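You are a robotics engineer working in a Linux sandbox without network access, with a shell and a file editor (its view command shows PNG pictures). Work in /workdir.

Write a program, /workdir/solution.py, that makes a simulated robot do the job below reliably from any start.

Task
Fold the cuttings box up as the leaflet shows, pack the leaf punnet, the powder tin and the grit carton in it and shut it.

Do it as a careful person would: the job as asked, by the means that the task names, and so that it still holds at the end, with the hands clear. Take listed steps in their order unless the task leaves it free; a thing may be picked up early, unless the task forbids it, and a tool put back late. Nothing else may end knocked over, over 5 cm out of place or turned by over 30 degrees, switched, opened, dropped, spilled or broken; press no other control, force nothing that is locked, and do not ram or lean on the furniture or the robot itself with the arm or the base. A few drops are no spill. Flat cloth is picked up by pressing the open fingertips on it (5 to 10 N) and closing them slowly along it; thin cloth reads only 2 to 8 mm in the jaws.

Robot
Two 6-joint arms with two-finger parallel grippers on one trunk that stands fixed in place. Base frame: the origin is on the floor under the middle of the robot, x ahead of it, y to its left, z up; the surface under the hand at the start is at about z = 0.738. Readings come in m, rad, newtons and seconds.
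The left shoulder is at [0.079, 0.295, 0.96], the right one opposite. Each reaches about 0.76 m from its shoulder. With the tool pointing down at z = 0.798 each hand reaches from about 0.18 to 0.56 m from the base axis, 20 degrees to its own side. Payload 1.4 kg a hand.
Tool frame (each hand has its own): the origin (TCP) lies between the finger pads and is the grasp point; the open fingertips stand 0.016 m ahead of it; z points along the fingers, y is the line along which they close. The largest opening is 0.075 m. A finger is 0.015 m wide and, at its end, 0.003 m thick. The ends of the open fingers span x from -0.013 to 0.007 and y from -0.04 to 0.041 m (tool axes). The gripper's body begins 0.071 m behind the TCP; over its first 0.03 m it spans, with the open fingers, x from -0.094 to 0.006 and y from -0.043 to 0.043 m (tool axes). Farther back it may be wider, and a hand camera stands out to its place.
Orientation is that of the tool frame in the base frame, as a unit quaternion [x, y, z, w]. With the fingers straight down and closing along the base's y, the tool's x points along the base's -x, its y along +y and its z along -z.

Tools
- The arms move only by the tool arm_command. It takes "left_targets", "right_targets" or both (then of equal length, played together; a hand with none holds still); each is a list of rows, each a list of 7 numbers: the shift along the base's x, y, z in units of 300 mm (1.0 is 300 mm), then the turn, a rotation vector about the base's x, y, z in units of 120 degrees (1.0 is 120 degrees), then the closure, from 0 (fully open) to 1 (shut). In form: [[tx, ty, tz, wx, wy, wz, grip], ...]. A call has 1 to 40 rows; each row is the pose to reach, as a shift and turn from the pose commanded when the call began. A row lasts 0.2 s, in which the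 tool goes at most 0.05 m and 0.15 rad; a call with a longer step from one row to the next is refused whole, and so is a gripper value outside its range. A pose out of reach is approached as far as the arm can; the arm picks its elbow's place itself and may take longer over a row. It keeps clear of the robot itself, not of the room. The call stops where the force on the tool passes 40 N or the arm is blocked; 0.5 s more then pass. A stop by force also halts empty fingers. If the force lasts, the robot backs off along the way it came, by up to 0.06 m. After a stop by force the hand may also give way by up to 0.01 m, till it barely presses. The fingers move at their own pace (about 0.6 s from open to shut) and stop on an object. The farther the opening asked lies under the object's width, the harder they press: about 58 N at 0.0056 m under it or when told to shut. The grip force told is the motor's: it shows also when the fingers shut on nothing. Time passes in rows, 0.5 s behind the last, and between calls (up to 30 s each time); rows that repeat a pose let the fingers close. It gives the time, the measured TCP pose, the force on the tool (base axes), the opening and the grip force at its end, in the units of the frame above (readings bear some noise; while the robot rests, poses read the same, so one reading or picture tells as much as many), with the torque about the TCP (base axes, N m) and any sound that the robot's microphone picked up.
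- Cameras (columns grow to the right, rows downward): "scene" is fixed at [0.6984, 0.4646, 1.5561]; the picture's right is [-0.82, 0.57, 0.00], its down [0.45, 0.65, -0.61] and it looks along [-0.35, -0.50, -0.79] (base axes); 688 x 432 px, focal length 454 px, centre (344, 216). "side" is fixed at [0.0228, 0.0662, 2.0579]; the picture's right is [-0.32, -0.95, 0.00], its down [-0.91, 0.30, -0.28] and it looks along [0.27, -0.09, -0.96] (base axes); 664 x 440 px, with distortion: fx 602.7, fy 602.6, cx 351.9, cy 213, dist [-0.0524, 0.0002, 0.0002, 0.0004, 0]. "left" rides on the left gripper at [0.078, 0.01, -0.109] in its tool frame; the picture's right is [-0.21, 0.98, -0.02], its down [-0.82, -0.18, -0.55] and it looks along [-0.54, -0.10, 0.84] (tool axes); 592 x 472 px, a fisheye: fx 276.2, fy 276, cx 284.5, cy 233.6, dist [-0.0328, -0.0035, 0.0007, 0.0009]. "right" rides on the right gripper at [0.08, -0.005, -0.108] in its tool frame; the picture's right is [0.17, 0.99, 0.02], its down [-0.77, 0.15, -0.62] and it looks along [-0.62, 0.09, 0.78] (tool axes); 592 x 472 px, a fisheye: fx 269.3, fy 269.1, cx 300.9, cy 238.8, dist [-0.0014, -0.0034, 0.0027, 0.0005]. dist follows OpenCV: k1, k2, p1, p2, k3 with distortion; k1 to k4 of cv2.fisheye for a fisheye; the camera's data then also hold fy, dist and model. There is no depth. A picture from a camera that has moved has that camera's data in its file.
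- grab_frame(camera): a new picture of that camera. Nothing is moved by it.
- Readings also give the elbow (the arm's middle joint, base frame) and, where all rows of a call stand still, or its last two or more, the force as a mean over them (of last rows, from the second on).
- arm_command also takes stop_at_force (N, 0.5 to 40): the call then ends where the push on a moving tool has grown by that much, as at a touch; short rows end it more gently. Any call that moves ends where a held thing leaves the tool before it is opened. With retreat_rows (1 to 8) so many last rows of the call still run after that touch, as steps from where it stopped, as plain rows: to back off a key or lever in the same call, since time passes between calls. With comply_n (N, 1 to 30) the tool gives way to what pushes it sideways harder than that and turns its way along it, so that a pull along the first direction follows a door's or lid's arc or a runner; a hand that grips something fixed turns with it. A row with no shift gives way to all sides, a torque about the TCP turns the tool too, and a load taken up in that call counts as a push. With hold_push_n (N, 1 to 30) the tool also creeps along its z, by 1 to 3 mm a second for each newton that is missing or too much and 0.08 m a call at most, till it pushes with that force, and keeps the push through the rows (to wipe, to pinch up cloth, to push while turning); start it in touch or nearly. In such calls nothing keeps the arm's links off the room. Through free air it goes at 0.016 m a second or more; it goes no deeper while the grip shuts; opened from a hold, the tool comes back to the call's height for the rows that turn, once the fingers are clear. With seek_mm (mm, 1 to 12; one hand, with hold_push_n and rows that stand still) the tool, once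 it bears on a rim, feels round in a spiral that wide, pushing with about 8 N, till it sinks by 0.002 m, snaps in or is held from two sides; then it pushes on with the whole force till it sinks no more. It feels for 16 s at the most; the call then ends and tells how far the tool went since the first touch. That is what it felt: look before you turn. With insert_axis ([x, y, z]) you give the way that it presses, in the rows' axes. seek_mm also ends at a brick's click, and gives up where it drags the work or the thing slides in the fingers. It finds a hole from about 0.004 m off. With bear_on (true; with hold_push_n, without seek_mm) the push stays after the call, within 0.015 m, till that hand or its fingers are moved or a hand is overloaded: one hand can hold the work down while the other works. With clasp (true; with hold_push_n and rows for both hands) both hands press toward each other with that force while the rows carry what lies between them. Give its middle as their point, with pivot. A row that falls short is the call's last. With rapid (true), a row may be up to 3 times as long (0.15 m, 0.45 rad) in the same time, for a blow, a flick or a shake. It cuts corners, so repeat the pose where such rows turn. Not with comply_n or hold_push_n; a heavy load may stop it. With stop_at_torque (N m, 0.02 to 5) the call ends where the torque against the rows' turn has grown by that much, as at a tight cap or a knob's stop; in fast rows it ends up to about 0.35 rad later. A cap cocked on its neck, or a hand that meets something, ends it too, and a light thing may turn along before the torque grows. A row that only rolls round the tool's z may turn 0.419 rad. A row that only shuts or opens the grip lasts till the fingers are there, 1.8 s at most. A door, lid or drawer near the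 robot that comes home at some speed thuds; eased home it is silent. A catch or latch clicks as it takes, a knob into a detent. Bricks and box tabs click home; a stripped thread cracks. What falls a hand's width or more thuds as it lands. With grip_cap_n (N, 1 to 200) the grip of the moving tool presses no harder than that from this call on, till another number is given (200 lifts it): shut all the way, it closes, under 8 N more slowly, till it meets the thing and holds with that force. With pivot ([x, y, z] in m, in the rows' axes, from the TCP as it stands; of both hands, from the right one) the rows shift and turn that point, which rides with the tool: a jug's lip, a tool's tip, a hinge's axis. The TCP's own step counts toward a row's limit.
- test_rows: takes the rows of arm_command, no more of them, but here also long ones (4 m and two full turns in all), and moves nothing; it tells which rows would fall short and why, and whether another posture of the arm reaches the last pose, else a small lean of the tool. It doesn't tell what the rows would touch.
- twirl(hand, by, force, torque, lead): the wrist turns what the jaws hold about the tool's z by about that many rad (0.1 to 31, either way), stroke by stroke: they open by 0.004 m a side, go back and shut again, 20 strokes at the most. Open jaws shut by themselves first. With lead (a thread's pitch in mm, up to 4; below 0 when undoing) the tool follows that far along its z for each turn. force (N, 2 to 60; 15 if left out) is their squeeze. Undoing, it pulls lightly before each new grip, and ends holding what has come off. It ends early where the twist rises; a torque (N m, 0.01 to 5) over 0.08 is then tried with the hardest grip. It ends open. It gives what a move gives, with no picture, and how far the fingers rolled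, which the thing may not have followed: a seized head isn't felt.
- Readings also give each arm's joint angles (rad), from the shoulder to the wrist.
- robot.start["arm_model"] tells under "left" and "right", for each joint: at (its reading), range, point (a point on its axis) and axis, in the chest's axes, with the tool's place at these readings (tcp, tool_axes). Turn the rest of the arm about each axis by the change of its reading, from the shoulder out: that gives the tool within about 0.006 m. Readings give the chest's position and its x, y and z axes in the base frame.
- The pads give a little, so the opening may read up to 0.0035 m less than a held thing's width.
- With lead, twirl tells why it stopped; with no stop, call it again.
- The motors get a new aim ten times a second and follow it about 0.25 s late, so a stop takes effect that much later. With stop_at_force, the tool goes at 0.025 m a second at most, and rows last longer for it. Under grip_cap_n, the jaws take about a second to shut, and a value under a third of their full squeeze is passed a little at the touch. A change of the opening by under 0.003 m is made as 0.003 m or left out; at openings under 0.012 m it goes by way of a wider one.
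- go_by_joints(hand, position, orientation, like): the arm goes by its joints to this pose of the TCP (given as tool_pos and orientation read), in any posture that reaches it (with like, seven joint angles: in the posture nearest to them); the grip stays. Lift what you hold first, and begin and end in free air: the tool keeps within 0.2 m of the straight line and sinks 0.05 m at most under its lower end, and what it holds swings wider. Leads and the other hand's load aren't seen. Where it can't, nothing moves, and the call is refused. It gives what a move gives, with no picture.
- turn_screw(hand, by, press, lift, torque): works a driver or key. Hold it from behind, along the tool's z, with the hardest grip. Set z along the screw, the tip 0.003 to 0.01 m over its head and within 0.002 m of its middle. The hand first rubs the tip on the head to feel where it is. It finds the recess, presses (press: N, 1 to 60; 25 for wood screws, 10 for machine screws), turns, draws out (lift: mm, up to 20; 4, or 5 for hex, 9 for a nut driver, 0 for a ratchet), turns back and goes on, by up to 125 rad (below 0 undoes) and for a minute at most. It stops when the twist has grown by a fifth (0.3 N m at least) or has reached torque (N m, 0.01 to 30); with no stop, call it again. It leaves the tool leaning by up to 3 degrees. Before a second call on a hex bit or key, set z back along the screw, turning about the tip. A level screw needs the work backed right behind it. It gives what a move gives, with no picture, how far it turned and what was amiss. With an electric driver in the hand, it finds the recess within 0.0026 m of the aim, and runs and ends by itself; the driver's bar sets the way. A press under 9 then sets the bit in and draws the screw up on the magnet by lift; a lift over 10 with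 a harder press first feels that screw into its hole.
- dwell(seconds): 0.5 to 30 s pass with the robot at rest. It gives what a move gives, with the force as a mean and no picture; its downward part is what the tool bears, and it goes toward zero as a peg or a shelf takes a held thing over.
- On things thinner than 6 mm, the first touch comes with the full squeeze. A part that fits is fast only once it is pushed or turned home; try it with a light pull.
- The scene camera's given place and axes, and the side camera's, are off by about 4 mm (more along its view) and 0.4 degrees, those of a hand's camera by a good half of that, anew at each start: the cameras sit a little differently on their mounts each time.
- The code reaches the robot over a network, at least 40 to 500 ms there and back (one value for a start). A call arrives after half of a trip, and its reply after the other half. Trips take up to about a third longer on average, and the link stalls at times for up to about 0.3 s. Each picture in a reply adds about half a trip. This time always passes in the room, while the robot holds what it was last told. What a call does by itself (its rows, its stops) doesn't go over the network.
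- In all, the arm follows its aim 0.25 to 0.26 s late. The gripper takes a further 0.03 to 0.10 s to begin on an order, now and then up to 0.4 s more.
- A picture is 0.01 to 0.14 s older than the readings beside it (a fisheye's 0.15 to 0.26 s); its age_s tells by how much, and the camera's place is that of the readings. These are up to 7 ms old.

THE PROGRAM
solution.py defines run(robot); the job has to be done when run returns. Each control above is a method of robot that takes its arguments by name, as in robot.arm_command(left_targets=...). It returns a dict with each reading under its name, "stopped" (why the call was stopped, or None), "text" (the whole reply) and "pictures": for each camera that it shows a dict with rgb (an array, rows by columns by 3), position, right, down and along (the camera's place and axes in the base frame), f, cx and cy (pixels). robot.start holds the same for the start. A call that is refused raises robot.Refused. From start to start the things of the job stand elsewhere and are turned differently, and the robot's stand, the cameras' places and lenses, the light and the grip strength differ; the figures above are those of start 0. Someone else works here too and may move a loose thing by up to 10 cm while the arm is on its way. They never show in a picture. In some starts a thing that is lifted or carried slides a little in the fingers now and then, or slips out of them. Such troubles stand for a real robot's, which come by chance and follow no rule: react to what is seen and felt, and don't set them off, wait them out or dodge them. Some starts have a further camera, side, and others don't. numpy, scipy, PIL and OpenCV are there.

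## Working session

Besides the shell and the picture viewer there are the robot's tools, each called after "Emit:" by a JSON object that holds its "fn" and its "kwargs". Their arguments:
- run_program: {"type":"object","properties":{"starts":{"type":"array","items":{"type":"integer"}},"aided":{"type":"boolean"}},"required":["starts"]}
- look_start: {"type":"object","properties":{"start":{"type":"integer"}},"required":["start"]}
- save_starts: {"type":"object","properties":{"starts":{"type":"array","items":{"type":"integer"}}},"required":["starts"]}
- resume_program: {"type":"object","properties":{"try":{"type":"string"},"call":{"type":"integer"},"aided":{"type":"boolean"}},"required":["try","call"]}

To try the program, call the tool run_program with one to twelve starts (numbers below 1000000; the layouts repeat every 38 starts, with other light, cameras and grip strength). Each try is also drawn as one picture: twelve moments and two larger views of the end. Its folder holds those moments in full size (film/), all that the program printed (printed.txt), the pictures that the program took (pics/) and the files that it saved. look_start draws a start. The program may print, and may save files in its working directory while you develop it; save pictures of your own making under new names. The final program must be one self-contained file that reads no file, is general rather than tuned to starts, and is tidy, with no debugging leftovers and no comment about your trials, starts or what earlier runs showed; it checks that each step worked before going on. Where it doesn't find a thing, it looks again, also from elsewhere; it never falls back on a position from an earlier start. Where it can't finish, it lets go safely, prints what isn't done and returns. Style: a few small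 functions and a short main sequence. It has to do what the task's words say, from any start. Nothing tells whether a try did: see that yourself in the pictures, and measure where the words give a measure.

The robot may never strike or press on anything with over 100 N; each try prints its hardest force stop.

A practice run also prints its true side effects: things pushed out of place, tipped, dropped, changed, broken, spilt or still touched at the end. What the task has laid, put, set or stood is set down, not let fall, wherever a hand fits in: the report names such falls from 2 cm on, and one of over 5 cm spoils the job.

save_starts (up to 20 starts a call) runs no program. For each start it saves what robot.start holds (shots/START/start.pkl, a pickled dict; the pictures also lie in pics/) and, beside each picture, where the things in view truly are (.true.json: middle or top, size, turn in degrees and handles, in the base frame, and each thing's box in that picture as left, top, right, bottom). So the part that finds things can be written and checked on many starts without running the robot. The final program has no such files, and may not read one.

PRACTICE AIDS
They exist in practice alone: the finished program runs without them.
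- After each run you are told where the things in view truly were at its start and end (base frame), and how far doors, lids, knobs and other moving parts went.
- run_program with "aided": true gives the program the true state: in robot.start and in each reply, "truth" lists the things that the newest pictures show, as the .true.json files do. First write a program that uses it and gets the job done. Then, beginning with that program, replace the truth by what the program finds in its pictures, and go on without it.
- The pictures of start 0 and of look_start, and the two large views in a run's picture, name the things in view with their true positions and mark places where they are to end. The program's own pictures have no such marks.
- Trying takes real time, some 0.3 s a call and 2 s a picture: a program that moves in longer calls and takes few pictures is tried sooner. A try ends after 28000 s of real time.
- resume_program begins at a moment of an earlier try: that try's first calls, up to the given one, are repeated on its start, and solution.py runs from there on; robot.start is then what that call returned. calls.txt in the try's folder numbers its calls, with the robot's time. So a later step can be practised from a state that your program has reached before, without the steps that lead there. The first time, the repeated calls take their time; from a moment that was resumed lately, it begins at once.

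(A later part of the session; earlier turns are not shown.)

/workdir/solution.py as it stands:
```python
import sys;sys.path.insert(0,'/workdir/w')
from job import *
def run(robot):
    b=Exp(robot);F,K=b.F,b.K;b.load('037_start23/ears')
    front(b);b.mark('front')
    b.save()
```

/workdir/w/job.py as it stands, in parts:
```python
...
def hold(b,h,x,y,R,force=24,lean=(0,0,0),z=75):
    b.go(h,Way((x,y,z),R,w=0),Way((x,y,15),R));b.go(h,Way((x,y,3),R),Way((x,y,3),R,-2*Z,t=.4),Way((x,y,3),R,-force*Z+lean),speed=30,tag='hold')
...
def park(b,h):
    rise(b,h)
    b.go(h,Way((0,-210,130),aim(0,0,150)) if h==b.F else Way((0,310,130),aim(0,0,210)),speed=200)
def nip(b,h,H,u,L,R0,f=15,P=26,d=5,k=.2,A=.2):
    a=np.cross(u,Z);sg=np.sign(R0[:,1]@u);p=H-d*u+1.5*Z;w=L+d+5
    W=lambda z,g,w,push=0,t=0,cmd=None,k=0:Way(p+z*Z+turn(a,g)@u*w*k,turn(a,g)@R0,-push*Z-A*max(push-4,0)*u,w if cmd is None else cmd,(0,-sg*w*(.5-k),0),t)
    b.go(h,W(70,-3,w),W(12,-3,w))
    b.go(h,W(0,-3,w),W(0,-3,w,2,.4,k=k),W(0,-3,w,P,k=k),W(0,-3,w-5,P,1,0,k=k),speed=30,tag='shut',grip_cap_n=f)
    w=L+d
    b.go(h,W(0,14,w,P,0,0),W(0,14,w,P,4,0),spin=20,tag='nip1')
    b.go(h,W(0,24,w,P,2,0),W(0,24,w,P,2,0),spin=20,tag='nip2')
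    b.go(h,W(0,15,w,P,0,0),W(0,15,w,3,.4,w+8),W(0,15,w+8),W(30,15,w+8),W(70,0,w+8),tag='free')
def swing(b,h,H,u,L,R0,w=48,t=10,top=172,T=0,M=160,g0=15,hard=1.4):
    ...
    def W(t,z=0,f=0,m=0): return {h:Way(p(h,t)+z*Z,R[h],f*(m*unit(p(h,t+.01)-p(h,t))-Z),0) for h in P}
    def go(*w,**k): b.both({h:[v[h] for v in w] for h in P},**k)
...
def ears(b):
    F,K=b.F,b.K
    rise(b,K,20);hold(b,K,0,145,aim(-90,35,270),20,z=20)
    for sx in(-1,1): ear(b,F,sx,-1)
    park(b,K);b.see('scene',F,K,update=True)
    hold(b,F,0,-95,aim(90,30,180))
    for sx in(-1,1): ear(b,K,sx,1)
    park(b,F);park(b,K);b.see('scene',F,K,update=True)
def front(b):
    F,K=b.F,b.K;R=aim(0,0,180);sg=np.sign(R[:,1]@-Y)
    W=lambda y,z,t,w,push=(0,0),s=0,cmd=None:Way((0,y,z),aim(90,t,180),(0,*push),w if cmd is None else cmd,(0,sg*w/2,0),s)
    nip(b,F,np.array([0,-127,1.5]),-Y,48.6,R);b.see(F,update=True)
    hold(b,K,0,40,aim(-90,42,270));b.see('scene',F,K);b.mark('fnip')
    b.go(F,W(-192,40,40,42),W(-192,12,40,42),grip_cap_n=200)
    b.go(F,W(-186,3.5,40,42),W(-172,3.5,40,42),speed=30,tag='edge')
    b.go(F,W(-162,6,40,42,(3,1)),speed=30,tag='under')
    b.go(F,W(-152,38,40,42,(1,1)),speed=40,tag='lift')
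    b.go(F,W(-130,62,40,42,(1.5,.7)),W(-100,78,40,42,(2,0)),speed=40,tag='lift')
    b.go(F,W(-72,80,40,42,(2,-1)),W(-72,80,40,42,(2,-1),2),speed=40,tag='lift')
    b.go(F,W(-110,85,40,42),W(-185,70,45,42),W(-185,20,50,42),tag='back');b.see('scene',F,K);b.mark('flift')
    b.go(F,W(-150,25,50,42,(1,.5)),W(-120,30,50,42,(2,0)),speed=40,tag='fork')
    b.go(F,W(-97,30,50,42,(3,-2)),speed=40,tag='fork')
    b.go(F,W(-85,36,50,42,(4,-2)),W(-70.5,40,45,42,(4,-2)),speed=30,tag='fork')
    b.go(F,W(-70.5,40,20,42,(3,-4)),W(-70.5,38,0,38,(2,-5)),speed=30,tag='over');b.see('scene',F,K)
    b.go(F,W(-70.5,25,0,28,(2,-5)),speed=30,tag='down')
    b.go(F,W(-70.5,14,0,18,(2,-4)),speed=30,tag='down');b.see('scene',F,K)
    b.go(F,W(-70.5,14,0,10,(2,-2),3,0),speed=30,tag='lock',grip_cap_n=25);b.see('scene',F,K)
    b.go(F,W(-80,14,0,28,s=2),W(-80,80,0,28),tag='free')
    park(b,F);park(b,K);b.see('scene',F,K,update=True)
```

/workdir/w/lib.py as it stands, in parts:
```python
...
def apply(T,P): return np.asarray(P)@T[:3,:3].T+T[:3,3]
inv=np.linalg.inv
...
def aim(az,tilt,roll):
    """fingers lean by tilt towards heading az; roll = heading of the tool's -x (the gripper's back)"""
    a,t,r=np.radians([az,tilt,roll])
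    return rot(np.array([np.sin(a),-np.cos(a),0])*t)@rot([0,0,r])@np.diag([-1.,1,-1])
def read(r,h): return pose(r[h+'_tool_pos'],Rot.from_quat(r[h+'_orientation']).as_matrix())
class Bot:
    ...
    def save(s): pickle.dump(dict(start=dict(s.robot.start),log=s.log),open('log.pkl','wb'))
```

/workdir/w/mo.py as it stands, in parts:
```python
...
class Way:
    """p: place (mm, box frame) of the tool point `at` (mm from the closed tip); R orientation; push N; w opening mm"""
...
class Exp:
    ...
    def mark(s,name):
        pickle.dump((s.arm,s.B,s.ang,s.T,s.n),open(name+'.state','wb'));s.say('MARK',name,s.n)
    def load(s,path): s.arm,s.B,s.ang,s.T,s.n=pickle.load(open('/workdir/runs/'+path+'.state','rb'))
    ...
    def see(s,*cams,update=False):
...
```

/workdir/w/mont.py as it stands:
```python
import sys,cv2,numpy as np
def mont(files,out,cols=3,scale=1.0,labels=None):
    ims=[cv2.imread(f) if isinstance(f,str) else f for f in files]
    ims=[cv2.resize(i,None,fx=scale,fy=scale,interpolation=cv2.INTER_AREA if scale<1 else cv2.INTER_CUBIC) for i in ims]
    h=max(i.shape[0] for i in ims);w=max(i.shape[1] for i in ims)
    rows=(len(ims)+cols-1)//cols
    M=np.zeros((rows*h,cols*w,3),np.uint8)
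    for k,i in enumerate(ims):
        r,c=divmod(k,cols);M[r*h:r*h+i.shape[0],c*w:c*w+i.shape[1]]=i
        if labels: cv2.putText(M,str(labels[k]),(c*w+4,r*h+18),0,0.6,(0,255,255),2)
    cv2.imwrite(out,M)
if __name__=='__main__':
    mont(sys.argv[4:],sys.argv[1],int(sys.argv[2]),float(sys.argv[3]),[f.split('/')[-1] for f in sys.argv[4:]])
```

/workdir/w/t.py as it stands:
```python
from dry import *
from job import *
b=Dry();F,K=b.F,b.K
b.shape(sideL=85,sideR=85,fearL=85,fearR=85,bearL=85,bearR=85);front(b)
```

```bash
cd /workdir/w && cat > /tmp/a.py <<'EOF'
import sys;sys.path.insert(0,'/workdir/w')
from mo import *
for s in(8,23):
    arm,B,ang,T,n=pickle.load(open(f'/workdir/runs/037_start{s}/ears.state','rb'))
    T0=load(s)[1]
    print(s,B[:3,3],B[0,0],n)
    for k in('leaf punnet','powder tin','grit carton'): print(k,(apply(inv(B),T0[k]['centre'])*1000).round(),{a:b for a,b in T0[k].items() if a not in('name','centre')})
EOF
python /tmp/a.py
```

```text
8 [ 0.37531544 -0.04284716  0.7365    ] 0.9995673970059463 86
leaf punnet [-61. 434.  10.] {'size': [0.069, 0.049, 0.021], 'yaw': -18.0, 'tilt': 0, 'foot_top_z': [0.736, 0.757], 'box': [430, 102, 488, 166]}
powder tin [  13. -355.   10.] {'size': [0.048, 0.048, 0.022], 'yaw': -16.0, 'tilt': 0, 'foot_top_z': [0.736, 0.759]}
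grit carton [144. 358.   9.] {'size': [0.063, 0.041, 0.019], 'yaw': 33.0, 'tilt': 0, 'foot_top_z': [0.736, 0.755], 'box': [372, 225, 408, 264]}
23 [0.36755726 0.04547469 0.7315    ] -0.9999452754759708 86
leaf punnet [  80. -253.   10.] {'size': [0.065, 0.047, 0.02], 'yaw': -20.0, 'tilt': 0, 'foot_top_z': [0.732, 0.752], 'box': [340, 32, 401, 92]}
powder tin [ -17. -218.   11.] {'size': [0.048, 0.048, 0.022], 'yaw': 85.0, 'tilt': 0, 'foot_top_z': [0.732, 0.754], 'box': [329, 112, 367, 150]}
grit carton [  1. 452.  10.] {'size': [0.062, 0.04, 0.02], 'yaw': 44.0, 'tilt': 0, 'foot_top_z': [0.732, 0.752], 'box': [26, 187, 53, 220]}
```

```bash
cd /workdir && python - <<'EOF'
import re
s=open('w/job.py').read()
s=s.replace("def nip(b,h,H,u,L,R0,f=15,P=26,d=5,k=.2,A=.2):","def nip(b,h,H,u,L,R0,f=15,P=26,d=5,k=.2,A=.2,steps=((14,0,4),(24,2,2))):")
s=s.replace("""    b.go(h,W(0,14,w,P,0,0),W(0,14,w,P,4,0),spin=20,tag='nip1')
    b.go(h,W(0,24,w,P,2,0),W(0,24,w,P,2,0),spin=20,tag='nip2')
""","""    for g,t,T in steps: b.go(h,W(0,g,w,P,t,0),W(0,g,w,P,T,0),spin=20,tag='nip%d'%g)
""")
s=s.replace("-Y,48.6,R);","-Y,48.6,R,steps=((16,0,2),(26,2,3),(36,2,2)));")
open('w/job.py','w').write(s)
EOF
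sed -i 's/037_start23/037_start8/' solution.py
```

```text
(no output)
```

Emit:
{"fn": "resume_program", "kwargs": {"try": "037_start8", "call": 86, "aided": true}}

```text
start 8: the program ran to its end; ended at 331 s after 46 calls; force stops 0; side effects: none; picture: runs/039_start8/film.png
truly, at the start (base frame, m): cuttings box middle [0.362, 0.004, 0.738], turned 9.0 degrees; leaf punnet middle [0.302, 0.389, 0.747], turned -18.0 degrees; cuttings box inside top [0.362, 0.005, 0.739], turned 9.0 degrees; powder tin middle [0.399, -0.397, 0.747], turned -16.0 degrees; grit carton middle [0.509, 0.319, 0.746], turned 33.0 degrees; cuttings box left front ear middle [0.271, -0.107, 0.738], turned to -0.0 degrees (shut 90.0, open 0.0); cuttings box left side middle [0.256, -0.013, 0.738], turned to -0.0 degrees (shut 90.0, open 0.0); cuttings box front wall middle [0.377, -0.09, 0.738], turned to -0.0 degrees (shut 90.0, open 0.0); cuttings box lid middle [0.333, 0.186, 0.738], turned to 0.0 degrees (shut 90.0, open 0.0); cuttings box wall top middle [0.381, -0.118, 0.738], turned to -0.0 degrees (shut 90.0, open 0.0); cuttings box left lid wing middle [0.238, 0.174, 0.738], turned to 0.0 degrees (shut 90.0, open 0.0); cuttings box back wall middle [0.347, 0.097, 0.738], turned to -0.0 degrees (shut 90.0, open 0.0); cuttings box left back ear middle [0.241, 0.08, 0.738], turned to 0.0 degrees (shut 90.0, open 0.0); cuttings box inner wall middle [0.386, -0.146, 0.738], turned to -0.0 degrees (shut 90.0, open 0.0); cuttings box lid flap middle [0.32, 0.27, 0.738], turned to 0.0 degrees (shut 90.0, open 0.0); cuttings box right lid wing middle [0.427, 0.204, 0.738], turned to 0.0 degrees (shut 90.0, open 0.0)
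truly, at the end (base frame, m): cuttings box middle [0.377, -0.045, 0.738], turned 2.0 degrees; leaf punnet middle [0.302, 0.389, 0.747], turned -18.0 degrees; cuttings box inside top [0.377, -0.043, 0.739], turned 2.0 degrees; powder tin middle [0.399, -0.397, 0.747], turned -16.0 degrees; grit carton middle [0.509, 0.319, 0.746], turned 33.0 degrees; cuttings box lid flap middle [0.369, 0.224, 0.738], turned to 0.0 degrees (shut 90.0, open 0.0); cuttings box wall top middle [0.379, -0.135, 0.785], turned to 70.7 degrees (shut 90.0, open 0.0); cuttings box inner wall middle [0.378, -0.111, 0.801], turned to 17.3 degrees (shut 90.0, open 0.0); cuttings box front wall middle [0.379, -0.126, 0.761], turned to 61.8 degrees (shut 90.0, open 0.0); cuttings box lid middle [0.372, 0.14, 0.738], turned to -0.0 degrees (shut 90.0, open 0.0); cuttings box left front ear middle [0.314, -0.106, 0.772], turned to 102.0 degrees (shut 90.0, open 0.0); cuttings box right front ear middle [0.442, -0.102, 0.772], turned to 102.2 degrees (shut 90.0, open 0.0); cuttings box left lid wing middle [0.275, 0.14, 0.738], turned to 0.1 degrees (shut 90.0, open 0.0); cuttings box right lid wing middle [0.468, 0.145, 0.738], turned to 0.1 degrees (shut 90.0, open 0.0); cuttings box back wall middle [0.374, 0.05, 0.738], turned to 0.0 degrees (shut 90.0, open 0.0); cuttings box left side middle [0.285, -0.047, 0.762], turned to 67.8 degrees (shut 90.0, open 0.0)
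truly, parts that move: cuttings box left front ear turns from 90 (shut) to 0 (open) degrees: -0 at the start, -15 to 171.2 on the way, 102 at the end; cuttings box left side turns from 90 (shut) to 0 (open) degrees: -0 at the start, -0 to 141.8 on the way, 67.8 at the end; cuttings box front wall turns from 90 (shut) to 0 (open) degrees: -0 at the start, -0.1 to 110.2 on the way, 61.8 at the end; cuttings box lid turns from 90 (shut) to 0 (open) degrees: 0 at the start, -0.1 to 1.8 on the way, -0 at the end; cuttings box wall top turns from 90 (shut) to 0 (open) degrees: -0 at the start, -1 to 121.1 on the way, 70.7 at the end; cuttings box left lid wing turns from 90 (shut) to 0 (open) degrees: 0 at the start, 0 to 0.1 on the way, 0.1 at the end; cuttings box back wall turns from 90 (shut) to 0 (open) degrees: -0 at the start, -2.5 to 0.1 on the way, 0 at the end; cuttings box left back ear turns from 90 (shut) to 0 (open) degrees: 0 at the start, -14.9 to 143.2 on the way, 83.7 at the end
```

```bash
cd /workdir && ./lg; ls runs/039*/pics | grep png | tr '\n' ' '
```

```text
== runs/039_start8/log.txt
88 shut r want [ 0 -133 2] off [ 2 1 -5] F [-1 -4 23] w 52.4 
89 nip16 r want [ 0 -122 3] off [ 2 3 -4] F [ 0 -4 23] w 51.8 top=7 inner=12
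90 nip26 r want [ 0 -122 3] off [ 1 4 -5] F [ 1 -5 23] w 51.2 top=8 inner=22
91 nip36 r want [ 0 -122 3] off [ 0 1 -6] F [ 3 -8 24] w 45.1 top=3 inner=36 fearR=95 sideR=85
92 free r want [ 0 -122 73] off [0 0 0] F [-6 2 -1] w 62.0 top=-1 inner=13 fearR=83
93 box [-0. -1. 1.] 2.0 0 
95 hold l want [ 0 40 3] off [ 8 6 -5] F [-1 1 25] w 0.0 
98 box [ 1. -1. 1.] 2.0 0 
MARK fnip 98
100 edge r want [ 0 -172 4] off [2 0 1] F [-2 0 -2] w 42.0 
101 under r want [ 0 -162 6] off [2 8 5] F [ 1 -1 1] w 42.1 front=4 top=3 inner=21
102 lift r want [ 0 -152 38] off [2 3 2] F [ 0 -1 -2] w 42.1 front=14 top=7 inner=25
103 lift r want [ 0 -100 78] off [0 1 3] F [-4 -2 -1] w 42.1 front=56 top=8 inner=28
104 lift r want [ 0 -72 80] off [-4 1 3] F [ 1 -2 1] w 42.1 front=78 top=7 inner=25 fearL=88 sideL=83 fearR=88 sideR=84
105 back r want [ 0 -185 20] off [-2 -2 -2] F [1 1 2] w 42.0 front=40 top=1 inner=17 fearL=84 fearR=83
108 box [ 1. -1. 1.] 2.0 0 
MARK flift 108
109 fork r want [ 0 -120 30] off [2 3 3] F [-1 -3 -2] w 42.0 front=71 fearL=86 fearR=86 sideR=83
110 fork r want [ 0 -97 30] off [3 2 0] F [ 0 -2 -1] w 42.0 front=90 fearL=90 fearR=90
111 fork r want [ 0 -70 40] off [ 1 -7 -2] F [-5 -6 -1] w 41.9 front=102 top=10 inner=24 fearL=139 sideL=70 fearR=148 sideR=73
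112 over r want [ 0 -70 38] off [ 1 -2 13] F [ 5 -9 12] w 37.5 front=107 top=46 inner=31 fearL=155 sideL=67 fearR=155 sideR=68
115 box [ 1. -1. 1.] 2.0 0 front=108 inner=28 fearL=154 sideL=65 fearR=154 sideR=65
116 down r want [ 0 -70 25] off [-1 11 6] F [ 4 -2 10] w 28.1 front=110 top=86 fearL=171 sideL=61 fearR=171 sideR=61
117 down r want [ 0 -70 14] off [-1 10 17] F [-2 0 15] w 19.3 front=105 top=115 inner=16 sideL=63 sideR=64
120 box [ 1. -1. 1.] 2.0 0 
121 lock r want [ 0 -70 14] off [-1 11 19] F [ 2 -2 11] w 17.8 front=102 top=121 inner=12 sideL=64 sideR=65
124 box [ 1. -1. 1.] 2.0 0 
125 free r want [ 0 -80 80] off [-2 0 3] F [ 2 0 -1] w 27.9 front=62 top=71 inner=17 fearL=104 sideL=68 fearR=104 sideR=69
132 box [ 2. -1. 1.] 2.0 0 
MARK front 132
114_left.png 123_right.png 127_scene.png 128_right.png 129_left.png 138_scene.png 139_right.png 140_left.png 145_scene.png 146_right.png 147_left.png 150_scene.png 151_right.png 152_left.png 154_scene.png 155_right.png 156_left.png 162_scene.png 163_right.png 164_left.png 
```

```bash
cd /workdir && P=runs/039_start8/pics; python w/mont.py w/a.png 3 0.8 $P/138_scene.png $P/139_right.png $P/140_left.png $P/145_scene.png $P/146_right.png $P/163_right.png
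```

```text
(no output)
```

View /workdir/w/a.png

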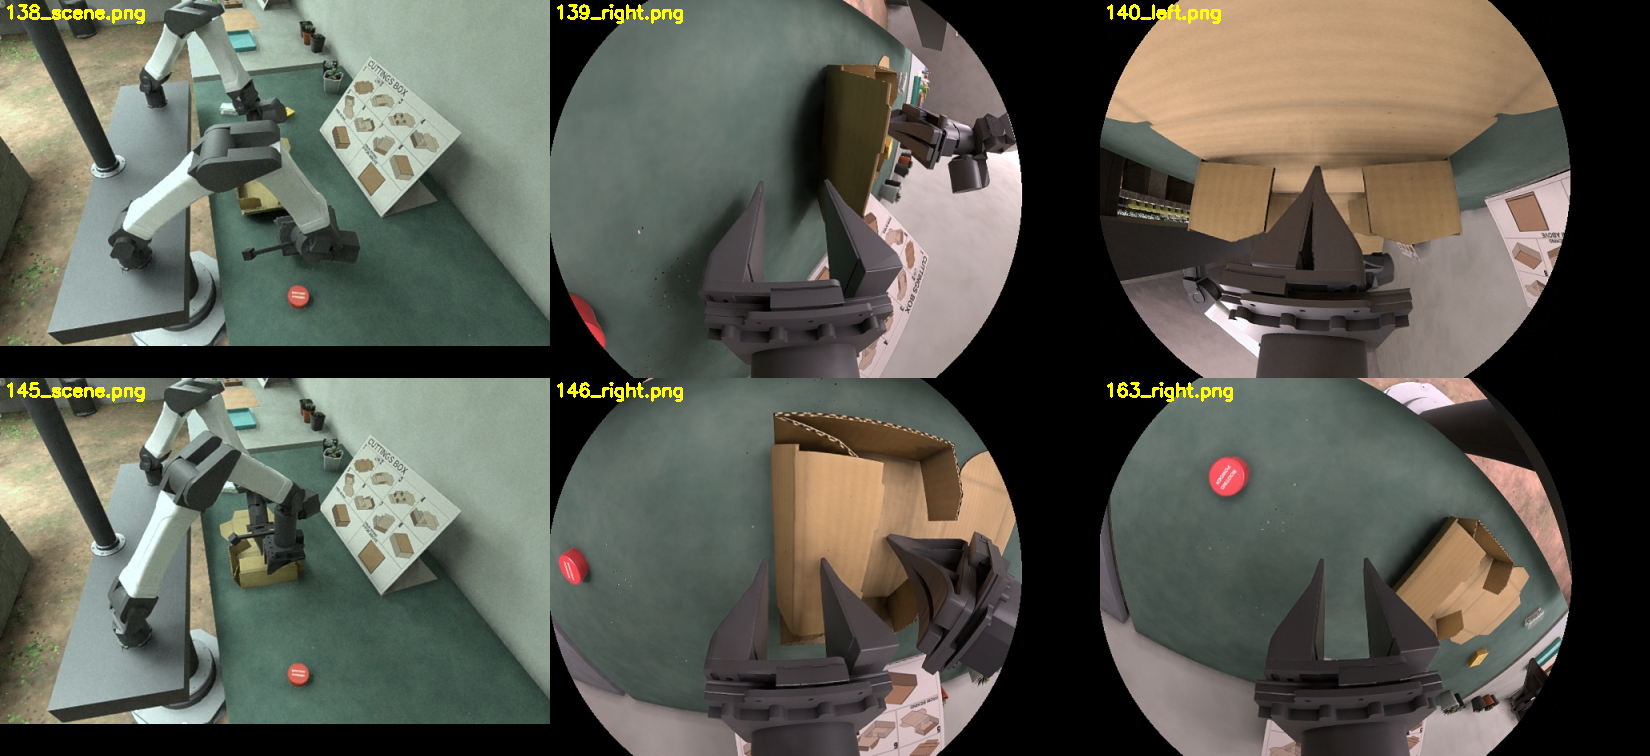

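```bash
cd /workdir
cat > /tmp/c.py <<'EOF'
import numpy as np
from scipy.optimize import fsolve
d=lambda a:np.array([-np.cos(np.radians(a)),np.sin(np.radians(a))])
def M(th,pre=0): return np.minimum((th-pre)*.007,.045+.0012*th)
def pts(q,r):
    A=np.array([-69,1.5]);B=A+51.2*d(q[0]);C=B+6.8*d(q[0]+q[1]);return A,B,C,C+r*d(sum(q))
for t in(10,20,30):
  for fr in(0,-15):
    x=np.array([3,3,15,1.]);print('t',t,'fr',fr)
    for tot in(25,40,55,70,90,110,130,150,165):
        r=48.6 if tot<=90-t else 40
        def eq(x):
            q=x[:3];A,B,C,P=pts(q,r);n=d((180-t if tot<=90-t else tot+90)-fr)*x[3]/1000
            m=lambda O:-((P-O)[0]*n[1]-(P-O)[1]*n[0])
            return [m(A)-M(q[0]),m(B)-M(q[1]),m(C)-M(q[2],13),(sum(q)-tot)/100]
        x=fsolve(eq,x);print('  ',tot,x.round(1),pts(x[:3],r)[3].round())
EOF
python /tmp/c.py 2>/dev/null | paste - - - - - - - - - - | sed 's/  */ /g'
```

```text
t 10 fr 0	 25 [ 5.1 3.6 16.3 0.8] [-171. 28.]	 40 [15.7 5.9 18.4 1. ] [-162. 49.]	 55 [28.9 6.9 19.2 1. ] [-147. 70.]	 70 [42.1 7.9 19.9 1. ] [-128. 87.]	 90 [57.9 11.8 20.3 1.3] [-99. 91.]	 110 [68. 20.4 21.6 1.5] [-75. 93.]	 130 [75.5 31.3 23.2 1.8] [-54. 88.]	 150 [71.8 46. 32.2 2.2] [-47. 76.]	 165 [90.4 43.2 31.5 2.3] [-25. 68.]
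t 10 fr -15	 25 [ 3.9 4.1 17. 1.7] [-171. 26.]	 40 [13.5 7. 19.5 1.6] [-162. 47.]	 55 [27.6 7.5 19.9 1.3] [-148. 69.]	 70 [38.9 10.7 20.5 1.2] [-130. 84.]	 90 [53.7 15.4 20.9 1.4] [-102. 89.]	 110 [59.2 28. 22.9 1.8] [-82. 90.]	 130 [63.9 42.3 23.8 2.2] [-64. 85.]	 150 [84.1 42.5 23.6 2.4] [-35. 78.]	 165 [95.1 46.6 23.5 2.6] [-20. 67.]
t 20 fr 0	 25 [ 5.4 3.4 16.1 0.6] [-171. 28.]	 40 [16.4 5.6 18. 0.8] [-162. 50.]	 55 [29.5 6.6 18.9 0.9] [-147. 71.]	 70 [42.8 7.5 19.7 1. ] [-128. 87.]	 90 [57.9 11.8 20.3 1.3] [-99. 91.]	 110 [68. 20.4 21.6 1.5] [-75. 93.]	 130 [75.5 31.3 23.2 1.8] [-54. 88.]	 150 [71.8 46. 32.2 2.2] [-47. 76.]	 165 [90.4 43.2 31.5 2.3] [-25. 68.]
t 20 fr -15	 25 [ 4.9 3.7 16.4 1. ] [-171. 27.]	 40 [15.2 6.1 18.6 1.1] [-162. 49.]	 55 [28.6 7. 19.4 1.1] [-147. 70.]	 70 [41.2 8.7 20.1 1.1] [-129. 86.]	 90 [53.7 15.4 20.9 1.4] [-102. 89.]	 110 [59.2 28. 22.9 1.8] [-82. 90.]	 130 [63.9 42.3 23.8 2.2] [-64. 85.]	 150 [84.1 42.5 23.6 2.4] [-35. 78.]	 165 [95.1 46.6 23.5 2.6] [-20. 67.]
t 30 fr 0	 25 [ 5.6 3.4 16. 0.5] [-171. 28.]	 40 [16.8 5.4 17.8 0.7] [-162. 50.]	 55 [30. 6.4 18.7 0.8] [-147. 71.]	 70 [43.9 7. 19. 1.1] [-124. 80.]	 90 [57.9 11.8 20.3 1.3] [-99. 91.]	 110 [68. 20.4 21.6 1.5] [-75. 93.]	 130 [75.5 31.3 23.2 1.8] [-54. 88.]	 150 [71.8 46. 32.2 2.2] [-47. 76.]	 165 [90.4 43.2 31.5 2.3] [-25. 68.]
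t 30 fr -15	 25 [ 5.3 3.5 16.2 0.7] [-171. 28.]	 40 [16.1 5.7 18.2 0.9] [-162. 49.]	 55 [29.2 6.7 19. 0.9] [-147. 70.]	 70 [43.1 7.4 19.5 1.2] [-124. 79.]	 90 [53.7 15.4 20.9 1.4] [-102. 89.]	 110 [59.2 28. 22.9 1.8] [-82. 90.]	 130 [63.9 42.3 23.8 2.2] [-64. 85.]	 150 [84.1 42.5 23.6 2.4] [-35. 78.]	 165 [95.1 46.6 23.5 2.6] [-20. 67.]
```

```bash
cd /workdir && python - <<'EOF'
s=open('w/job.py').read()
s=s[:s.index('def front')]+'''def FW(y,z,t,w,push=(0,0),s=0,cmd=None): return Way((0,y,z),aim(90,t,180),(0,*push),w if cmd is None else cmd,(0,w/2,0),s)
def front0(b):
    F,K=b.F,b.K
    nip(b,F,np.array([0,-127,1.5]),-Y,48.6,aim(0,0,180),steps=((16,0,2),(26,2,3),(34,2,2)));b.see(F,update=True)
    hold(b,K,0,40,aim(-90,42,270));b.see('scene',F,K);b.mark('fnip')
def front1(b):
    F,K=b.F,b.K;W=FW
    b.go(F,W(-190,40,20,42),W(-190,12,20,42),grip_cap_n=200)
    b.go(F,W(-186,3.5,20,42),W(-173,3.5,20,42),speed=30,tag='edge')
    b.go(F,W(-172,5,20,42,(1.5,.5)),W(-168,19,20,42,(1.3,.5)),speed=30,tag='under')
    b.go(F,W(-159,41,20,42,(1.1,.4)),W(-145,61,20,42,(1,.3)),speed=40,tag='lift')
    b.go(F,W(-126,78,20,42,(1.1,.3)),W(-103,89,20,42,(1.4,-.3)),speed=40,tag='lift')
    b.go(F,W(-83,91,20,42,(1.5,-1)),W(-64,86,20,42,(1.3,-1.8)),speed=40,tag='lift')
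    b.go(F,W(-55,75,20,42,(.8,-2.3)),W(-52,65,20,42,(.4,-2.6)),W(-52,65,20,42,(.4,-2.4),3),speed=40,tag='bend')
    b.go(F,W(-60,85,20,42,(.5,-.5)),W(-85,98,20,42),W(-160,98,20,42),W(-160,28,60,58),tag='back');b.see('scene',F,K);b.mark('flift')
def front2(b):
    F,K=b.F,b.K;W=FW
    b.go(F,W(-125,32,60,58,(.3,0)),W(-100,36,60,58,(1,-.5)),speed=40,tag='fork')
    b.go(F,W(-79,33,58,58,(2,-1)),speed=30,tag='fork')
    b.go(F,W(-78,33,45,54,(2,-2)),W(-77,33,30,48,(2,-2.6)),speed=30,tag='over')
    b.go(F,W(-76,33,18,44,(1.6,-3.5)),speed=30,tag='over');b.see('scene',F,K)
    b.go(F,W(-74,33,5,38,(1.5,-4)),speed=30,tag='over')
    b.go(F,W(-72,25,0,28,(1.5,-4)),speed=30,tag='down')
    b.go(F,W(-70.5,16,0,18,(1.5,-3)),speed=30,tag='down');b.see('scene',F,K)
    b.go(F,W(-70.5,16,0,10,(1,-2),3,0),speed=30,tag='lock',grip_cap_n=25);b.see('scene',F,K)
    b.go(F,W(-80,16,0,28,s=2),W(-80,80,0,28),tag='free')
    park(b,F);park(b,K);b.see('scene',F,K,update=True)
'''
open('w/job.py','w').write(s)
EOF
cat > solution.py <<'EOF'
import sys;sys.path.insert(0,'/workdir/w')
from job import *
def run(robot):
    b=Exp(robot);F,K=b.F,b.K;b.load('039_start8/fnip')
    front1(b);front2(b);b.mark('front')
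    b.save()
EOF
sed -i 's/front(b)/front0(b);front1(b);front2(b)/' w/t.py; cd w; sh dr; python -c "
from lib import *
print(aim(0,0,180).round(2))"
```

```text
[[ 1. -0.  0.]
 [-0. -1.  0.]
 [ 0.  0. -1.]]
```

Emit:
{"fn": "resume_program", "kwargs": {"try": "039_start8", "call": 98, "aided": true}}

```text
start 8: the program ran to its end; ended at 336 s after 36 calls; force stops 0; side effects: none; picture: runs/040_start8/film.png
truly, at the start (base frame, m): cuttings box middle [0.362, 0.004, 0.738], turned 9.0 degrees; leaf punnet middle [0.302, 0.389, 0.747], turned -18.0 degrees; cuttings box inside top [0.362, 0.005, 0.739], turned 9.0 degrees; powder tin middle [0.399, -0.397, 0.747], turned -16.0 degrees; grit carton middle [0.509, 0.319, 0.746], turned 33.0 degrees; cuttings box left front ear middle [0.271, -0.107, 0.738], turned to -0.0 degrees (shut 90.0, open 0.0); cuttings box left side middle [0.256, -0.013, 0.738], turned to -0.0 degrees (shut 90.0, open 0.0); cuttings box front wall middle [0.377, -0.09, 0.738], turned to -0.0 degrees (shut 90.0, open 0.0); cuttings box lid middle [0.333, 0.186, 0.738], turned to 0.0 degrees (shut 90.0, open 0.0); cuttings box wall top middle [0.381, -0.118, 0.738], turned to -0.0 degrees (shut 90.0, open 0.0); cuttings box left lid wing middle [0.238, 0.174, 0.738], turned to 0.0 degrees (shut 90.0, open 0.0); cuttings box back wall middle [0.347, 0.097, 0.738], turned to -0.0 degrees (shut 90.0, open 0.0); cuttings box left back ear middle [0.241, 0.08, 0.738], turned to 0.0 degrees (shut 90.0, open 0.0); cuttings box inner wall middle [0.386, -0.146, 0.738], turned to -0.0 degrees (shut 90.0, open 0.0); cuttings box lid flap middle [0.32, 0.27, 0.738], turned to 0.0 degrees (shut 90.0, open 0.0);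 cuttings box right lid wing middle [0.427, 0.204, 0.738], turned to 0.0 degrees (shut 90.0, open 0.0)
truly, at the end (base frame, m): cuttings box middle [0.377, -0.045, 0.738], turned 2.0 degrees; leaf punnet middle [0.302, 0.389, 0.747], turned -18.0 degrees; cuttings box inside top [0.376, -0.043, 0.739], turned 2.0 degrees; powder tin middle [0.399, -0.397, 0.747], turned -16.0 degrees; grit carton middle [0.509, 0.319, 0.746], turned 33.0 degrees; cuttings box inner wall middle [0.38, -0.161, 0.806], turned to 13.1 degrees (shut 90.0, open 0.0); cuttings box wall top middle [0.379, -0.148, 0.78], turned to 1.4 degrees (shut 90.0, open 0.0); cuttings box lid flap middle [0.369, 0.224, 0.738], turned to 0.0 degrees (shut 90.0, open 0.0); cuttings box front wall middle [0.379, -0.13, 0.758], turned to 50.7 degrees (shut 90.0, open 0.0); cuttings box left front ear middle [0.322, -0.115, 0.768], turned to 83.9 degrees (shut 90.0, open 0.0); cuttings box lid middle [0.371, 0.139, 0.738], turned to -0.0 degrees (shut 90.0, open 0.0); cuttings box right front ear middle [0.435, -0.112, 0.767], turned to 83.4 degrees (shut 90.0, open 0.0); cuttings box left lid wing middle [0.275, 0.14, 0.738], turned to 0.1 degrees (shut 90.0, open 0.0); cuttings box right lid wing middle [0.467, 0.145, 0.738], turned to 0.1 degrees (shut 90.0, open 0.0); cuttings box left side middle [0.291, -0.047, 0.763], turned to 81.1 degrees (shut 90.0, open 0.0); cuttings box right side middle [0.462, -0.042, 0.763], turned to 81.5 degrees (shut 90.0, open 0.0)
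truly, parts that move: cuttings box left front ear turns from 90 (shut) to 0 (open) degrees: -0 at the start, -0 to 90.9 on the way, 83.9 at the end; cuttings box left side turns from 90 (shut) to 0 (open) degrees: -0 at the start, -0 to 84.5 on the way, 81.1 at the end; cuttings box front wall turns from 90 (shut) to 0 (open) degrees: -0 at the start, -0.1 to 90.6 on the way, 50.7 at the end; cuttings box lid turns from 90 (shut) to 0 (open) degrees: 0 at the start, 0 to 0 on the way, -0 at the end; cuttings box wall top turns from 90 (shut) to 0 (open) degrees: -0 at the start, -4.2 to 10.8 on the way, 1.4 at the end; cuttings box left lid wing turns from 90 (shut) to 0 (open) degrees: 0 at the start, 0 to 0.1 on the way, 0.1 at the end; cuttings box back wall turns from 90 (shut) to 0 (open) degrees: -0 at the start, -0 to 0.1 on the way, 0 at the end; cuttings box left back ear turns from 90 (shut) to 0 (open) degrees: 0 at the start, 0 to 83.8 on the way, 83.8 at the end
```

```bash
cd /workdir && ./lg; ls runs/040*/pics | grep png | tr '\n' ' '
```

```text
== runs/040_start8/log.txt
100 edge r want [ 0 -173 4] off [ 3 1 -3] F [-4 0 -2] w 42.0 
101 under r want [ 0 -168 19] off [2 2 2] F [ 1 -1 -2] w 42.1 front=5 top=4 inner=20
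102 lift r want [ 0 -145 61] off [ 2 -1 0] F [ 0 -2 -3] w 42.1 front=23 top=8 inner=28
103 lift r want [ 0 -103 89] off [ 2 -3 1] F [ 1 -3 0] w 42.1 front=50 inner=29
104 lift r want [ 0 -64 86] off [ 0 -1 -1] F [ 8 -3 2] w 42.1 front=80 inner=28 fearL=88 sideL=83 fearR=88 sideR=83
105 bend r want [ 0 -52 65] off [ 0 -5 4] F [ 0 -4 6] w 42.1 front=91 top=11 inner=29 fearL=91 fearR=91
106 back r want [ 0 -160 28] off [-1 0 0] F [2 2 3] w 58.0 front=42 top=1 inner=16 fearL=84 fearR=83
109 box [ 1. -1. 1.] 2.0 0 
MARK flift 109
110 fork r want [ 0 -100 36] off [-1 -1 3] F [-3 -5 0] w 58.0 front=50
111 fork r want [ 0 -79 33] off [ 0 -2 -2] F [-3 -3 -2] w 58.1 front=70 fearL=86 fearR=86 sideR=82
112 over r want [ 0 -77 33] off [ 2 -4 -6] F [-1 -2 -1] w 48.3 front=66 top=-1 inner=15 fearL=85 sideL=82 fearR=85
113 over r want [ 0 -76 33] off [ 2 -4 -5] F [ 1 -2 2] w 44.4 front=70
116 box [ 1. -1. 1.] 2.0 0 
117 over r want [ 0 -74 33] off [ 2 -3 -4] F [ 4 -4 4] w 38.6 front=79 top=1 fearL=87 fearR=87
118 down r want [ 0 -72 25] off [ 2 -4 4] F [ 5 -3 7] w 27.9 front=83 top=-1 inner=10 fearL=88
119 down r want [ 0 -70 16] off [ 1 -3 12] F [ 0 -1 12] w 18.8 front=86 top=-4 inner=6 fearR=89
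122 box [ 1. -1. 1.] 2.0 0 
123 lock r want [ 0 -70 16] off [ 0 -3 13] F [0 0 9] w 2.4 front=91 inner=1 fearL=91 fearR=91 sideR=82
126 box [ 1. -1. 1.] 2.0 0 
127 free r want [ 0 -80 80] off [-1 -5 1] F [-1 0 -3] w 28.4 front=74 top=2 inner=14 fearL=86 fearR=86
134 box [ 2. -1. 1.] 2.0 0 
MARK front 134
130_left.png 140_scene.png 141_right.png 142_left.png 147_scene.png 148_right.png 149_left.png 153_scene.png 154_right.png 155_left.png 157_scene.png 158_right.png 159_left.png 165_scene.png 166_right.png 167_left.png 
```

```bash
cd /workdir
python - <<'EOF'
s=open('w/job.py').read()
a=s.index("    b.go(F,W(-159,41");c=s.index('def front2')
s=s[:a]+'''    def arc(y,z,r,g,t,s=0,M=140): c,n=np.cos(np.radians(g)),np.sin(np.radians(g));return W(y-r*c,z+r*n,t,42,(M/r*n,M/r*c),s)
    b.go(F,arc(-69,1.5,98,25,20),arc(-69,1.5,96,40,20),speed=40,tag='lift')
    b.go(F,arc(-69,1.5,94,55,20),arc(-69,1.5,92,72,22),speed=40,tag='lift')
    b.go(F,arc(-69,1.5,91,90,26),arc(-69,1.5,91,107,30),speed=40,tag='lift')
    for g in(145,165,185,200): b.go(F,arc(-68,54,44,g,30),speed=30,tag='bend%d'%g)
    b.see('scene',F,K);b.mark('fbend')
    for g in(215,230,245): b.go(F,arc(-66,53,42,g,30-(g-200)*.5),speed=30,tag='bend%d'%g)
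    b.see('scene',F,K)
    b.go(F,arc(-66,53,42,220,20,M=50),arc(-66,53,45,190,30,M=0),arc(-66,53,50,160,30,M=0),W(-50,115,30,42),tag='back');b.see('scene',F,K);b.mark('flift')
'''+s[c:]
open('w/job.py','w').write(s)
EOF
sed -i 's/front2(b);//' solution.py; cd w; python t.py | grep bend
```

```text
bend145F arms   29  j4   55  xmin 0.372 card  49 fearL[-24  29 -20]
bend165F arms   25  j4   57  xmin 0.282 card  41 fearL[-32  31 -30]
bend185F arms   23  j4   60  xmin 0.282 card  29 fearL[-41  34 -40]
bend200F arms   25  j4   63  xmin 0.282 card  18 fearL[-41  34 -40]
bend215F arms   26  j4   58  xmin 0.282 card  13 fearL[-45  35 -45]
bend230F arms   29  j4   54  xmin 0.282 card   8 fearL[-45  35 -45]
bend245F arms   27  j4   49  xmin 0.282 card   4 fearL[-41  34 -40]
```

Emit:
{"fn": "resume_program", "kwargs": {"try": "039_start8", "call": 98, "aided": true}}

```text
start 8: the program ran to its end; ended at 309 s after 23 calls; force stops 0; side effects: flat box is still touched; picture: runs/041_start8/film.png
truly, at the start (base frame, m): cuttings box middle [0.362, 0.004, 0.738], turned 9.0 degrees; leaf punnet middle [0.302, 0.389, 0.747], turned -18.0 degrees; cuttings box inside top [0.362, 0.005, 0.739], turned 9.0 degrees; powder tin middle [0.399, -0.397, 0.747], turned -16.0 degrees; grit carton middle [0.509, 0.319, 0.746], turned 33.0 degrees; cuttings box left front ear middle [0.271, -0.107, 0.738], turned to -0.0 degrees (shut 90.0, open 0.0); cuttings box left side middle [0.256, -0.013, 0.738], turned to -0.0 degrees (shut 90.0, open 0.0); cuttings box front wall middle [0.377, -0.09, 0.738], turned to -0.0 degrees (shut 90.0, open 0.0); cuttings box lid middle [0.333, 0.186, 0.738], turned to 0.0 degrees (shut 90.0, open 0.0); cuttings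 box wall top middle [0.381, -0.118, 0.738], turned to -0.0 degrees (shut 90.0, open 0.0); cuttings box left lid wing middle [0.238, 0.174, 0.738], turned to 0.0 degrees (shut 90.0, open 0.0); cuttings box back wall middle [0.347, 0.097, 0.738], turned to -0.0 degrees (shut 90.0, open 0.0); cuttings box left back ear middle [0.241, 0.08, 0.738], turned to 0.0 degrees (shut 90.0, open 0.0); cuttings box inner wall middle [0.386, -0.146, 0.738], turned to -0.0 degrees (shut 90.0, open 0.0); cuttings box lid flap middle [0.32, 0.27, 0.738], turned to 0.0 degrees (shut 90.0, open 0.0); cuttings box right lid wing middle [0.427, 0.204, 0.738], turned to 0.0 degrees (shut 90.0, open 0.0)
truly, at the end (base frame, m): cuttings box middle [0.376, -0.045, 0.738], turned 2.0 degrees; leaf punnet middle [0.302, 0.389, 0.747], turned -18.0 degrees; cuttings box inside top [0.376, -0.043, 0.739], turned 2.0 degrees; powder tin middle [0.399, -0.397, 0.747], turned -16.0 degrees; grit carton middle [0.509, 0.319, 0.746], turned 33.0 degrees; cuttings box back wall middle [0.374, 0.05, 0.738], turned to 0.0 degrees (shut 90.0, open 0.0); cuttings box left back ear middle [0.319, 0.022, 0.766], turned to 83.8 degrees (shut 90.0, open 0.0); cuttings box right back ear middle [0.43, 0.025, 0.766], turned to 83.8 degrees (shut 90.0, open 0.0); cuttings box inner wall middle [0.379, -0.134, 0.804], turned to 66.9 degrees (shut 90.0, open 0.0); cuttings box left side middle [0.292, -0.047, 0.763], turned to 84.5 degrees (shut 90.0, open 0.0); cuttings box right side middle [0.46, -0.043, 0.763], turned to 84.9 degrees (shut 90.0, open 0.0); cuttings box wall top middle [0.379, -0.148, 0.781], turned to 8.7 degrees (shut 90.0, open 0.0); cuttings box right front ear middle [0.433, -0.112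, 0.766], turned to 83.4 degrees (shut 90.0, open 0.0); cuttings box left front ear middle [0.323, -0.115, 0.766], turned to 83.9 degrees (shut 90.0, open 0.0); cuttings box front wall middle [0.379, -0.13, 0.758], turned to 51.1 degrees (shut 90.0, open 0.0); cuttings box lid middle [0.371, 0.139, 0.738], turned to -0.0 degrees (shut 90.0, open 0.0)
truly, parts that move: cuttings box left front ear turns from 90 (shut) to 0 (open) degrees: -0 at the start, -0 to 91.6 on the way, 83.9 at the end; cuttings box left side turns from 90 (shut) to 0 (open) degrees: -0 at the start, -0 to 84.7 on the way, 84.5 at the end; cuttings box front wall turns from 90 (shut) to 0 (open) degrees: -0 at the start, -0 to 90.6 on the way, 51.1 at the end; cuttings box lid turns from 90 (shut) to 0 (open) degrees: 0 at the start, 0 to 0 on the way, -0 at the end; cuttings box wall top turns from 90 (shut) to 0 (open) degrees: -0 at the start, -1 to 21.1 on the way, 8.7 at the end; cuttings box left lid wing turns from 90 (shut) to 0 (open) degrees: 0 at the start, 0 to 0 on the way, 0 at the end; cuttings box back wall turns from 90 (shut) to 0 (open) degrees: -0 at the start, -0 to -0 on the way, 0 at the end; cuttings box left back ear turns from 90 (shut) to 0 (open) degrees: 0 at the start, 0 to 83.8 on the way, 83.8 at the end
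```

```bash
cd /workdir && ./lg; ls runs/041*/pics | grep png | tr '\n' ' '
```

```text
== runs/041_start8/log.txt
100 edge r want [ 0 -173 4] off [ 4 0 -2] F [2 0 1] w 42.0 
101 under r want [ 0 -168 19] off [3 2 2] F [-1 -2 -1] w 42.1 front=5 top=3 inner=20
102 lift r want [ 0 -143 63] off [ 1 -1 1] F [-4 -2 -3] w 42.1 front=24 top=9 inner=29
103 lift r want [ 0 -97 89] off [1 0 4] F [ 2 -2 0] w 42.1 front=54 top=10 inner=30
104 lift r want [ 0 -42 89] off [-1 1 1] F [-2 -1 2] w 42.1 front=91 fearL=91 sideL=83 fearR=91 sideR=84
105 bend145 r want [ 0 -32 79] off [-1 1 0] F [-2 -3 4] w 42.1 top=17 inner=42
106 bend165 r want [ 0 -25 65] off [-1 0 -2] F [ 3 -1 4] w 41.9 top=19 inner=64
107 bend185 r want [ 0 -24 50] off [-1 -3 -4] F [-1 0 6] w 41.9 inner=91
108 bend200 r want [ 0 -27 39] off [-1 -6 -3] F [2 1 4] w 41.9 inner=107
111 box [ 1. -1. 1.] 2.0 0 
MARK fbend 111
112 bend215 r want [ 0 -32 29] off [ 0 -1 4] F [ 4 -2 7] w 41.9 front=89 inner=111 fearL=90 fearR=90
113 bend230 r want [ 0 -39 21] off [-1 3 9] F [3 1 7] w 41.7 inner=113
114 bend245 r want [ 0 -48 15] off [-1 10 13] F [2 3 6] w 41.6 top=21 inner=115 sideL=84
117 box [ 1. -1. 1.] 2.0 0 inner=116 sideR=85
118 back r want [ 0 -50 115] off [-2 1 3] F [-6 2 0] w 42.0 front=51 top=9 inner=67 fearL=84 fearR=83
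121 box [ 1. -1. 1.] 2.0 0 
MARK flift 121
MARK front 121
131_left.png 143_scene.png 144_right.png 145_left.png 149_scene.png 150_right.png 151_left.png 153_scene.png 154_right.png 155_left.png 
```

```bash
cd /workdir
python - <<'EOF'
s=open('w/job.py').read()
a=s.index("    b.go(F,arc(-69,1.5,98,25");c=s.index('def front2')
s=s[:a]+'''    b.go(F,arc(-69,1.5,98,25,20),arc(-69,1.5,94,40,25),speed=40,tag='lift')
    b.go(F,arc(-69,1.5,84,55,35),arc(-69,1.5,76,72,40),speed=40,tag='lift')
    b.go(F,arc(-69,1.5,72,86,40),arc(-69,1.5,71,97,40),speed=40,tag='lift')
    for g in(125,145,165,185): b.go(F,arc(-69,53,22,g,40-(g-125)*.4,1,170),speed=30,tag='bend%d'%g)
    b.see('scene',F,K);b.mark('fbend')
    for g in(205,225,245): b.go(F,arc(-64,53,22,g,10,1,170),speed=30,tag='bend%d'%g)
    b.see('scene',F,K)
    b.go(F,arc(-66,53,30,220,10,M=50),arc(-66,53,40,190,20,M=0),arc(-66,53,50,160,30,M=0),W(-50,115,30,42),tag='back');b.see('scene',F,K);b.mark('flift')
'''+s[c:]
open('w/job.py','w').write(s)
EOF
```

```text
(no output)
```

Emit:
{"fn": "resume_program", "kwargs": {"try": "039_start8", "call": 98, "aided": true}}

```text
start 8: the program ran to its end; ended at 312 s after 23 calls; force stops 0; side effects: flat box is still touched; picture: runs/042_start8/film.png
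truly, at the start (base frame, m): cuttings box middle [0.362, 0.004, 0.738], turned 9.0 degrees; leaf punnet middle [0.302, 0.389, 0.747], turned -18.0 degrees; cuttings box inside top [0.362, 0.005, 0.739], turned 9.0 degrees; powder tin middle [0.399, -0.397, 0.747], turned -16.0 degrees; grit carton middle [0.509, 0.319, 0.746], turned 33.0 degrees; cuttings box left front ear middle [0.271, -0.107, 0.738], turned to -0.0 degrees (shut 90.0, open 0.0); cuttings box left side middle [0.256, -0.013, 0.738], turned to -0.0 degrees (shut 90.0, open 0.0); cuttings box front wall middle [0.377, -0.09, 0.738], turned to -0.0 degrees (shut 90.0, open 0.0); cuttings box lid middle [0.333, 0.186, 0.738], turned to 0.0 degrees (shut 90.0, open 0.0); cuttings box wall top middle [0.381, -0.118, 0.738], turned to -0.0 degrees (shut 90.0, open 0.0); cuttings box left lid wing middle [0.238, 0.174, 0.738], turned to 0.0 degrees (shut 90.0, open 0.0); cuttings box back wall middle [0.347, 0.097, 0.738], turned to -0.0 degrees (shut 90.0, open 0.0); cuttings box left back ear middle [0.241, 0.08, 0.738], turned to 0.0 degrees (shut 90.0, open 0.0); cuttings box inner wall middle [0.386, -0.146, 0.738], turned to -0.0 degrees (shut 90.0, open 0.0); cuttings box lid flap middle [0.32, 0.27, 0.738], turned to 0.0 degrees (shut 90.0, open 0.0); cuttings box right lid wing middle [0.427, 0.204, 0.738], turned to 0.0 degrees (shut 90.0, open 0.0)
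truly, at the end (base frame, m): cuttings box middle [0.376, -0.045, 0.738], turned 2.0 degrees; leaf punnet middle [0.302, 0.389, 0.747], turned -18.0 degrees; cuttings box inside top [0.376, -0.043, 0.739], turned 2.0 degrees; powder tin middle [0.399, -0.397, 0.747], turned -16.0 degrees; grit carton middle [0.509, 0.319, 0.746], turned 33.0 degrees; cuttings box back wall middle [0.374, 0.05, 0.738], turned to 0.0 degrees (shut 90.0, open 0.0); cuttings box left back ear middle [0.319, 0.022, 0.766], turned to 83.8 degrees (shut 90.0, open 0.0); cuttings box right back ear middle [0.43, 0.025, 0.765], turned to 83.8 degrees (shut 90.0, open 0.0); cuttings box inner wall middle [0.379, -0.136, 0.808], turned to 16.7 degrees (shut 90.0, open 0.0); cuttings box left side middle [0.292, -0.047, 0.763], turned to 84.5 degrees (shut 90.0, open 0.0); cuttings box right side middle [0.46, -0.043, 0.763], turned to 85.7 degrees (shut 90.0, open 0.0); cuttings box wall top middle [0.379, -0.145, 0.782], turned to 42.3 degrees (shut 90.0, open 0.0); cuttings box left front ear middle [0.323, -0.115, 0.766], turned to 83.9 degrees (shut 90.0, open 0.0); cuttings box front wall middle [0.379, -0.13, 0.758], turned to 52.0 degrees (shut 90.0, open 0.0); cuttings box right front ear middle [0.433, -0.112, 0.766], turned to 84.0 degrees (shut 90.0, open 0.0); cuttings box lid middle [0.371, 0.139, 0.738], turned to -0.0 degrees (shut 90.0, open 0.0)
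truly, parts that move: cuttings box left front ear turns from 90 (shut) to 0 (open) degrees: -0 at the start, -0 to 107.6 on the way, 83.9 at the end; cuttings box left side turns from 90 (shut) to 0 (open) degrees: -0 at the start, -0 to 87.9 on the way, 84.5 at the end; cuttings box front wall turns from 90 (shut) to 0 (open) degrees: -0 at the start, -0 to 92.3 on the way, 52 at the end; cuttings box lid turns from 90 (shut) to 0 (open) degrees: 0 at the start, 0 to 0 on the way, -0 at the end; cuttings box wall top turns from 90 (shut) to 0 (open) degrees: -0 at the start, -1 to 76.4 on the way, 42.3 at the end; cuttings box left lid wing turns from 90 (shut) to 0 (open) degrees: 0 at the start, 0 to 0 on the way, 0 at the end; cuttings box back wall turns from 90 (shut) to 0 (open) degrees: -0 at the start, -0 to -0 on the way, 0 at the end; cuttings box left back ear turns from 90 (shut) to 0 (open) degrees: 0 at the start, 0 to 83.8 on the way, 83.8 at the end
```

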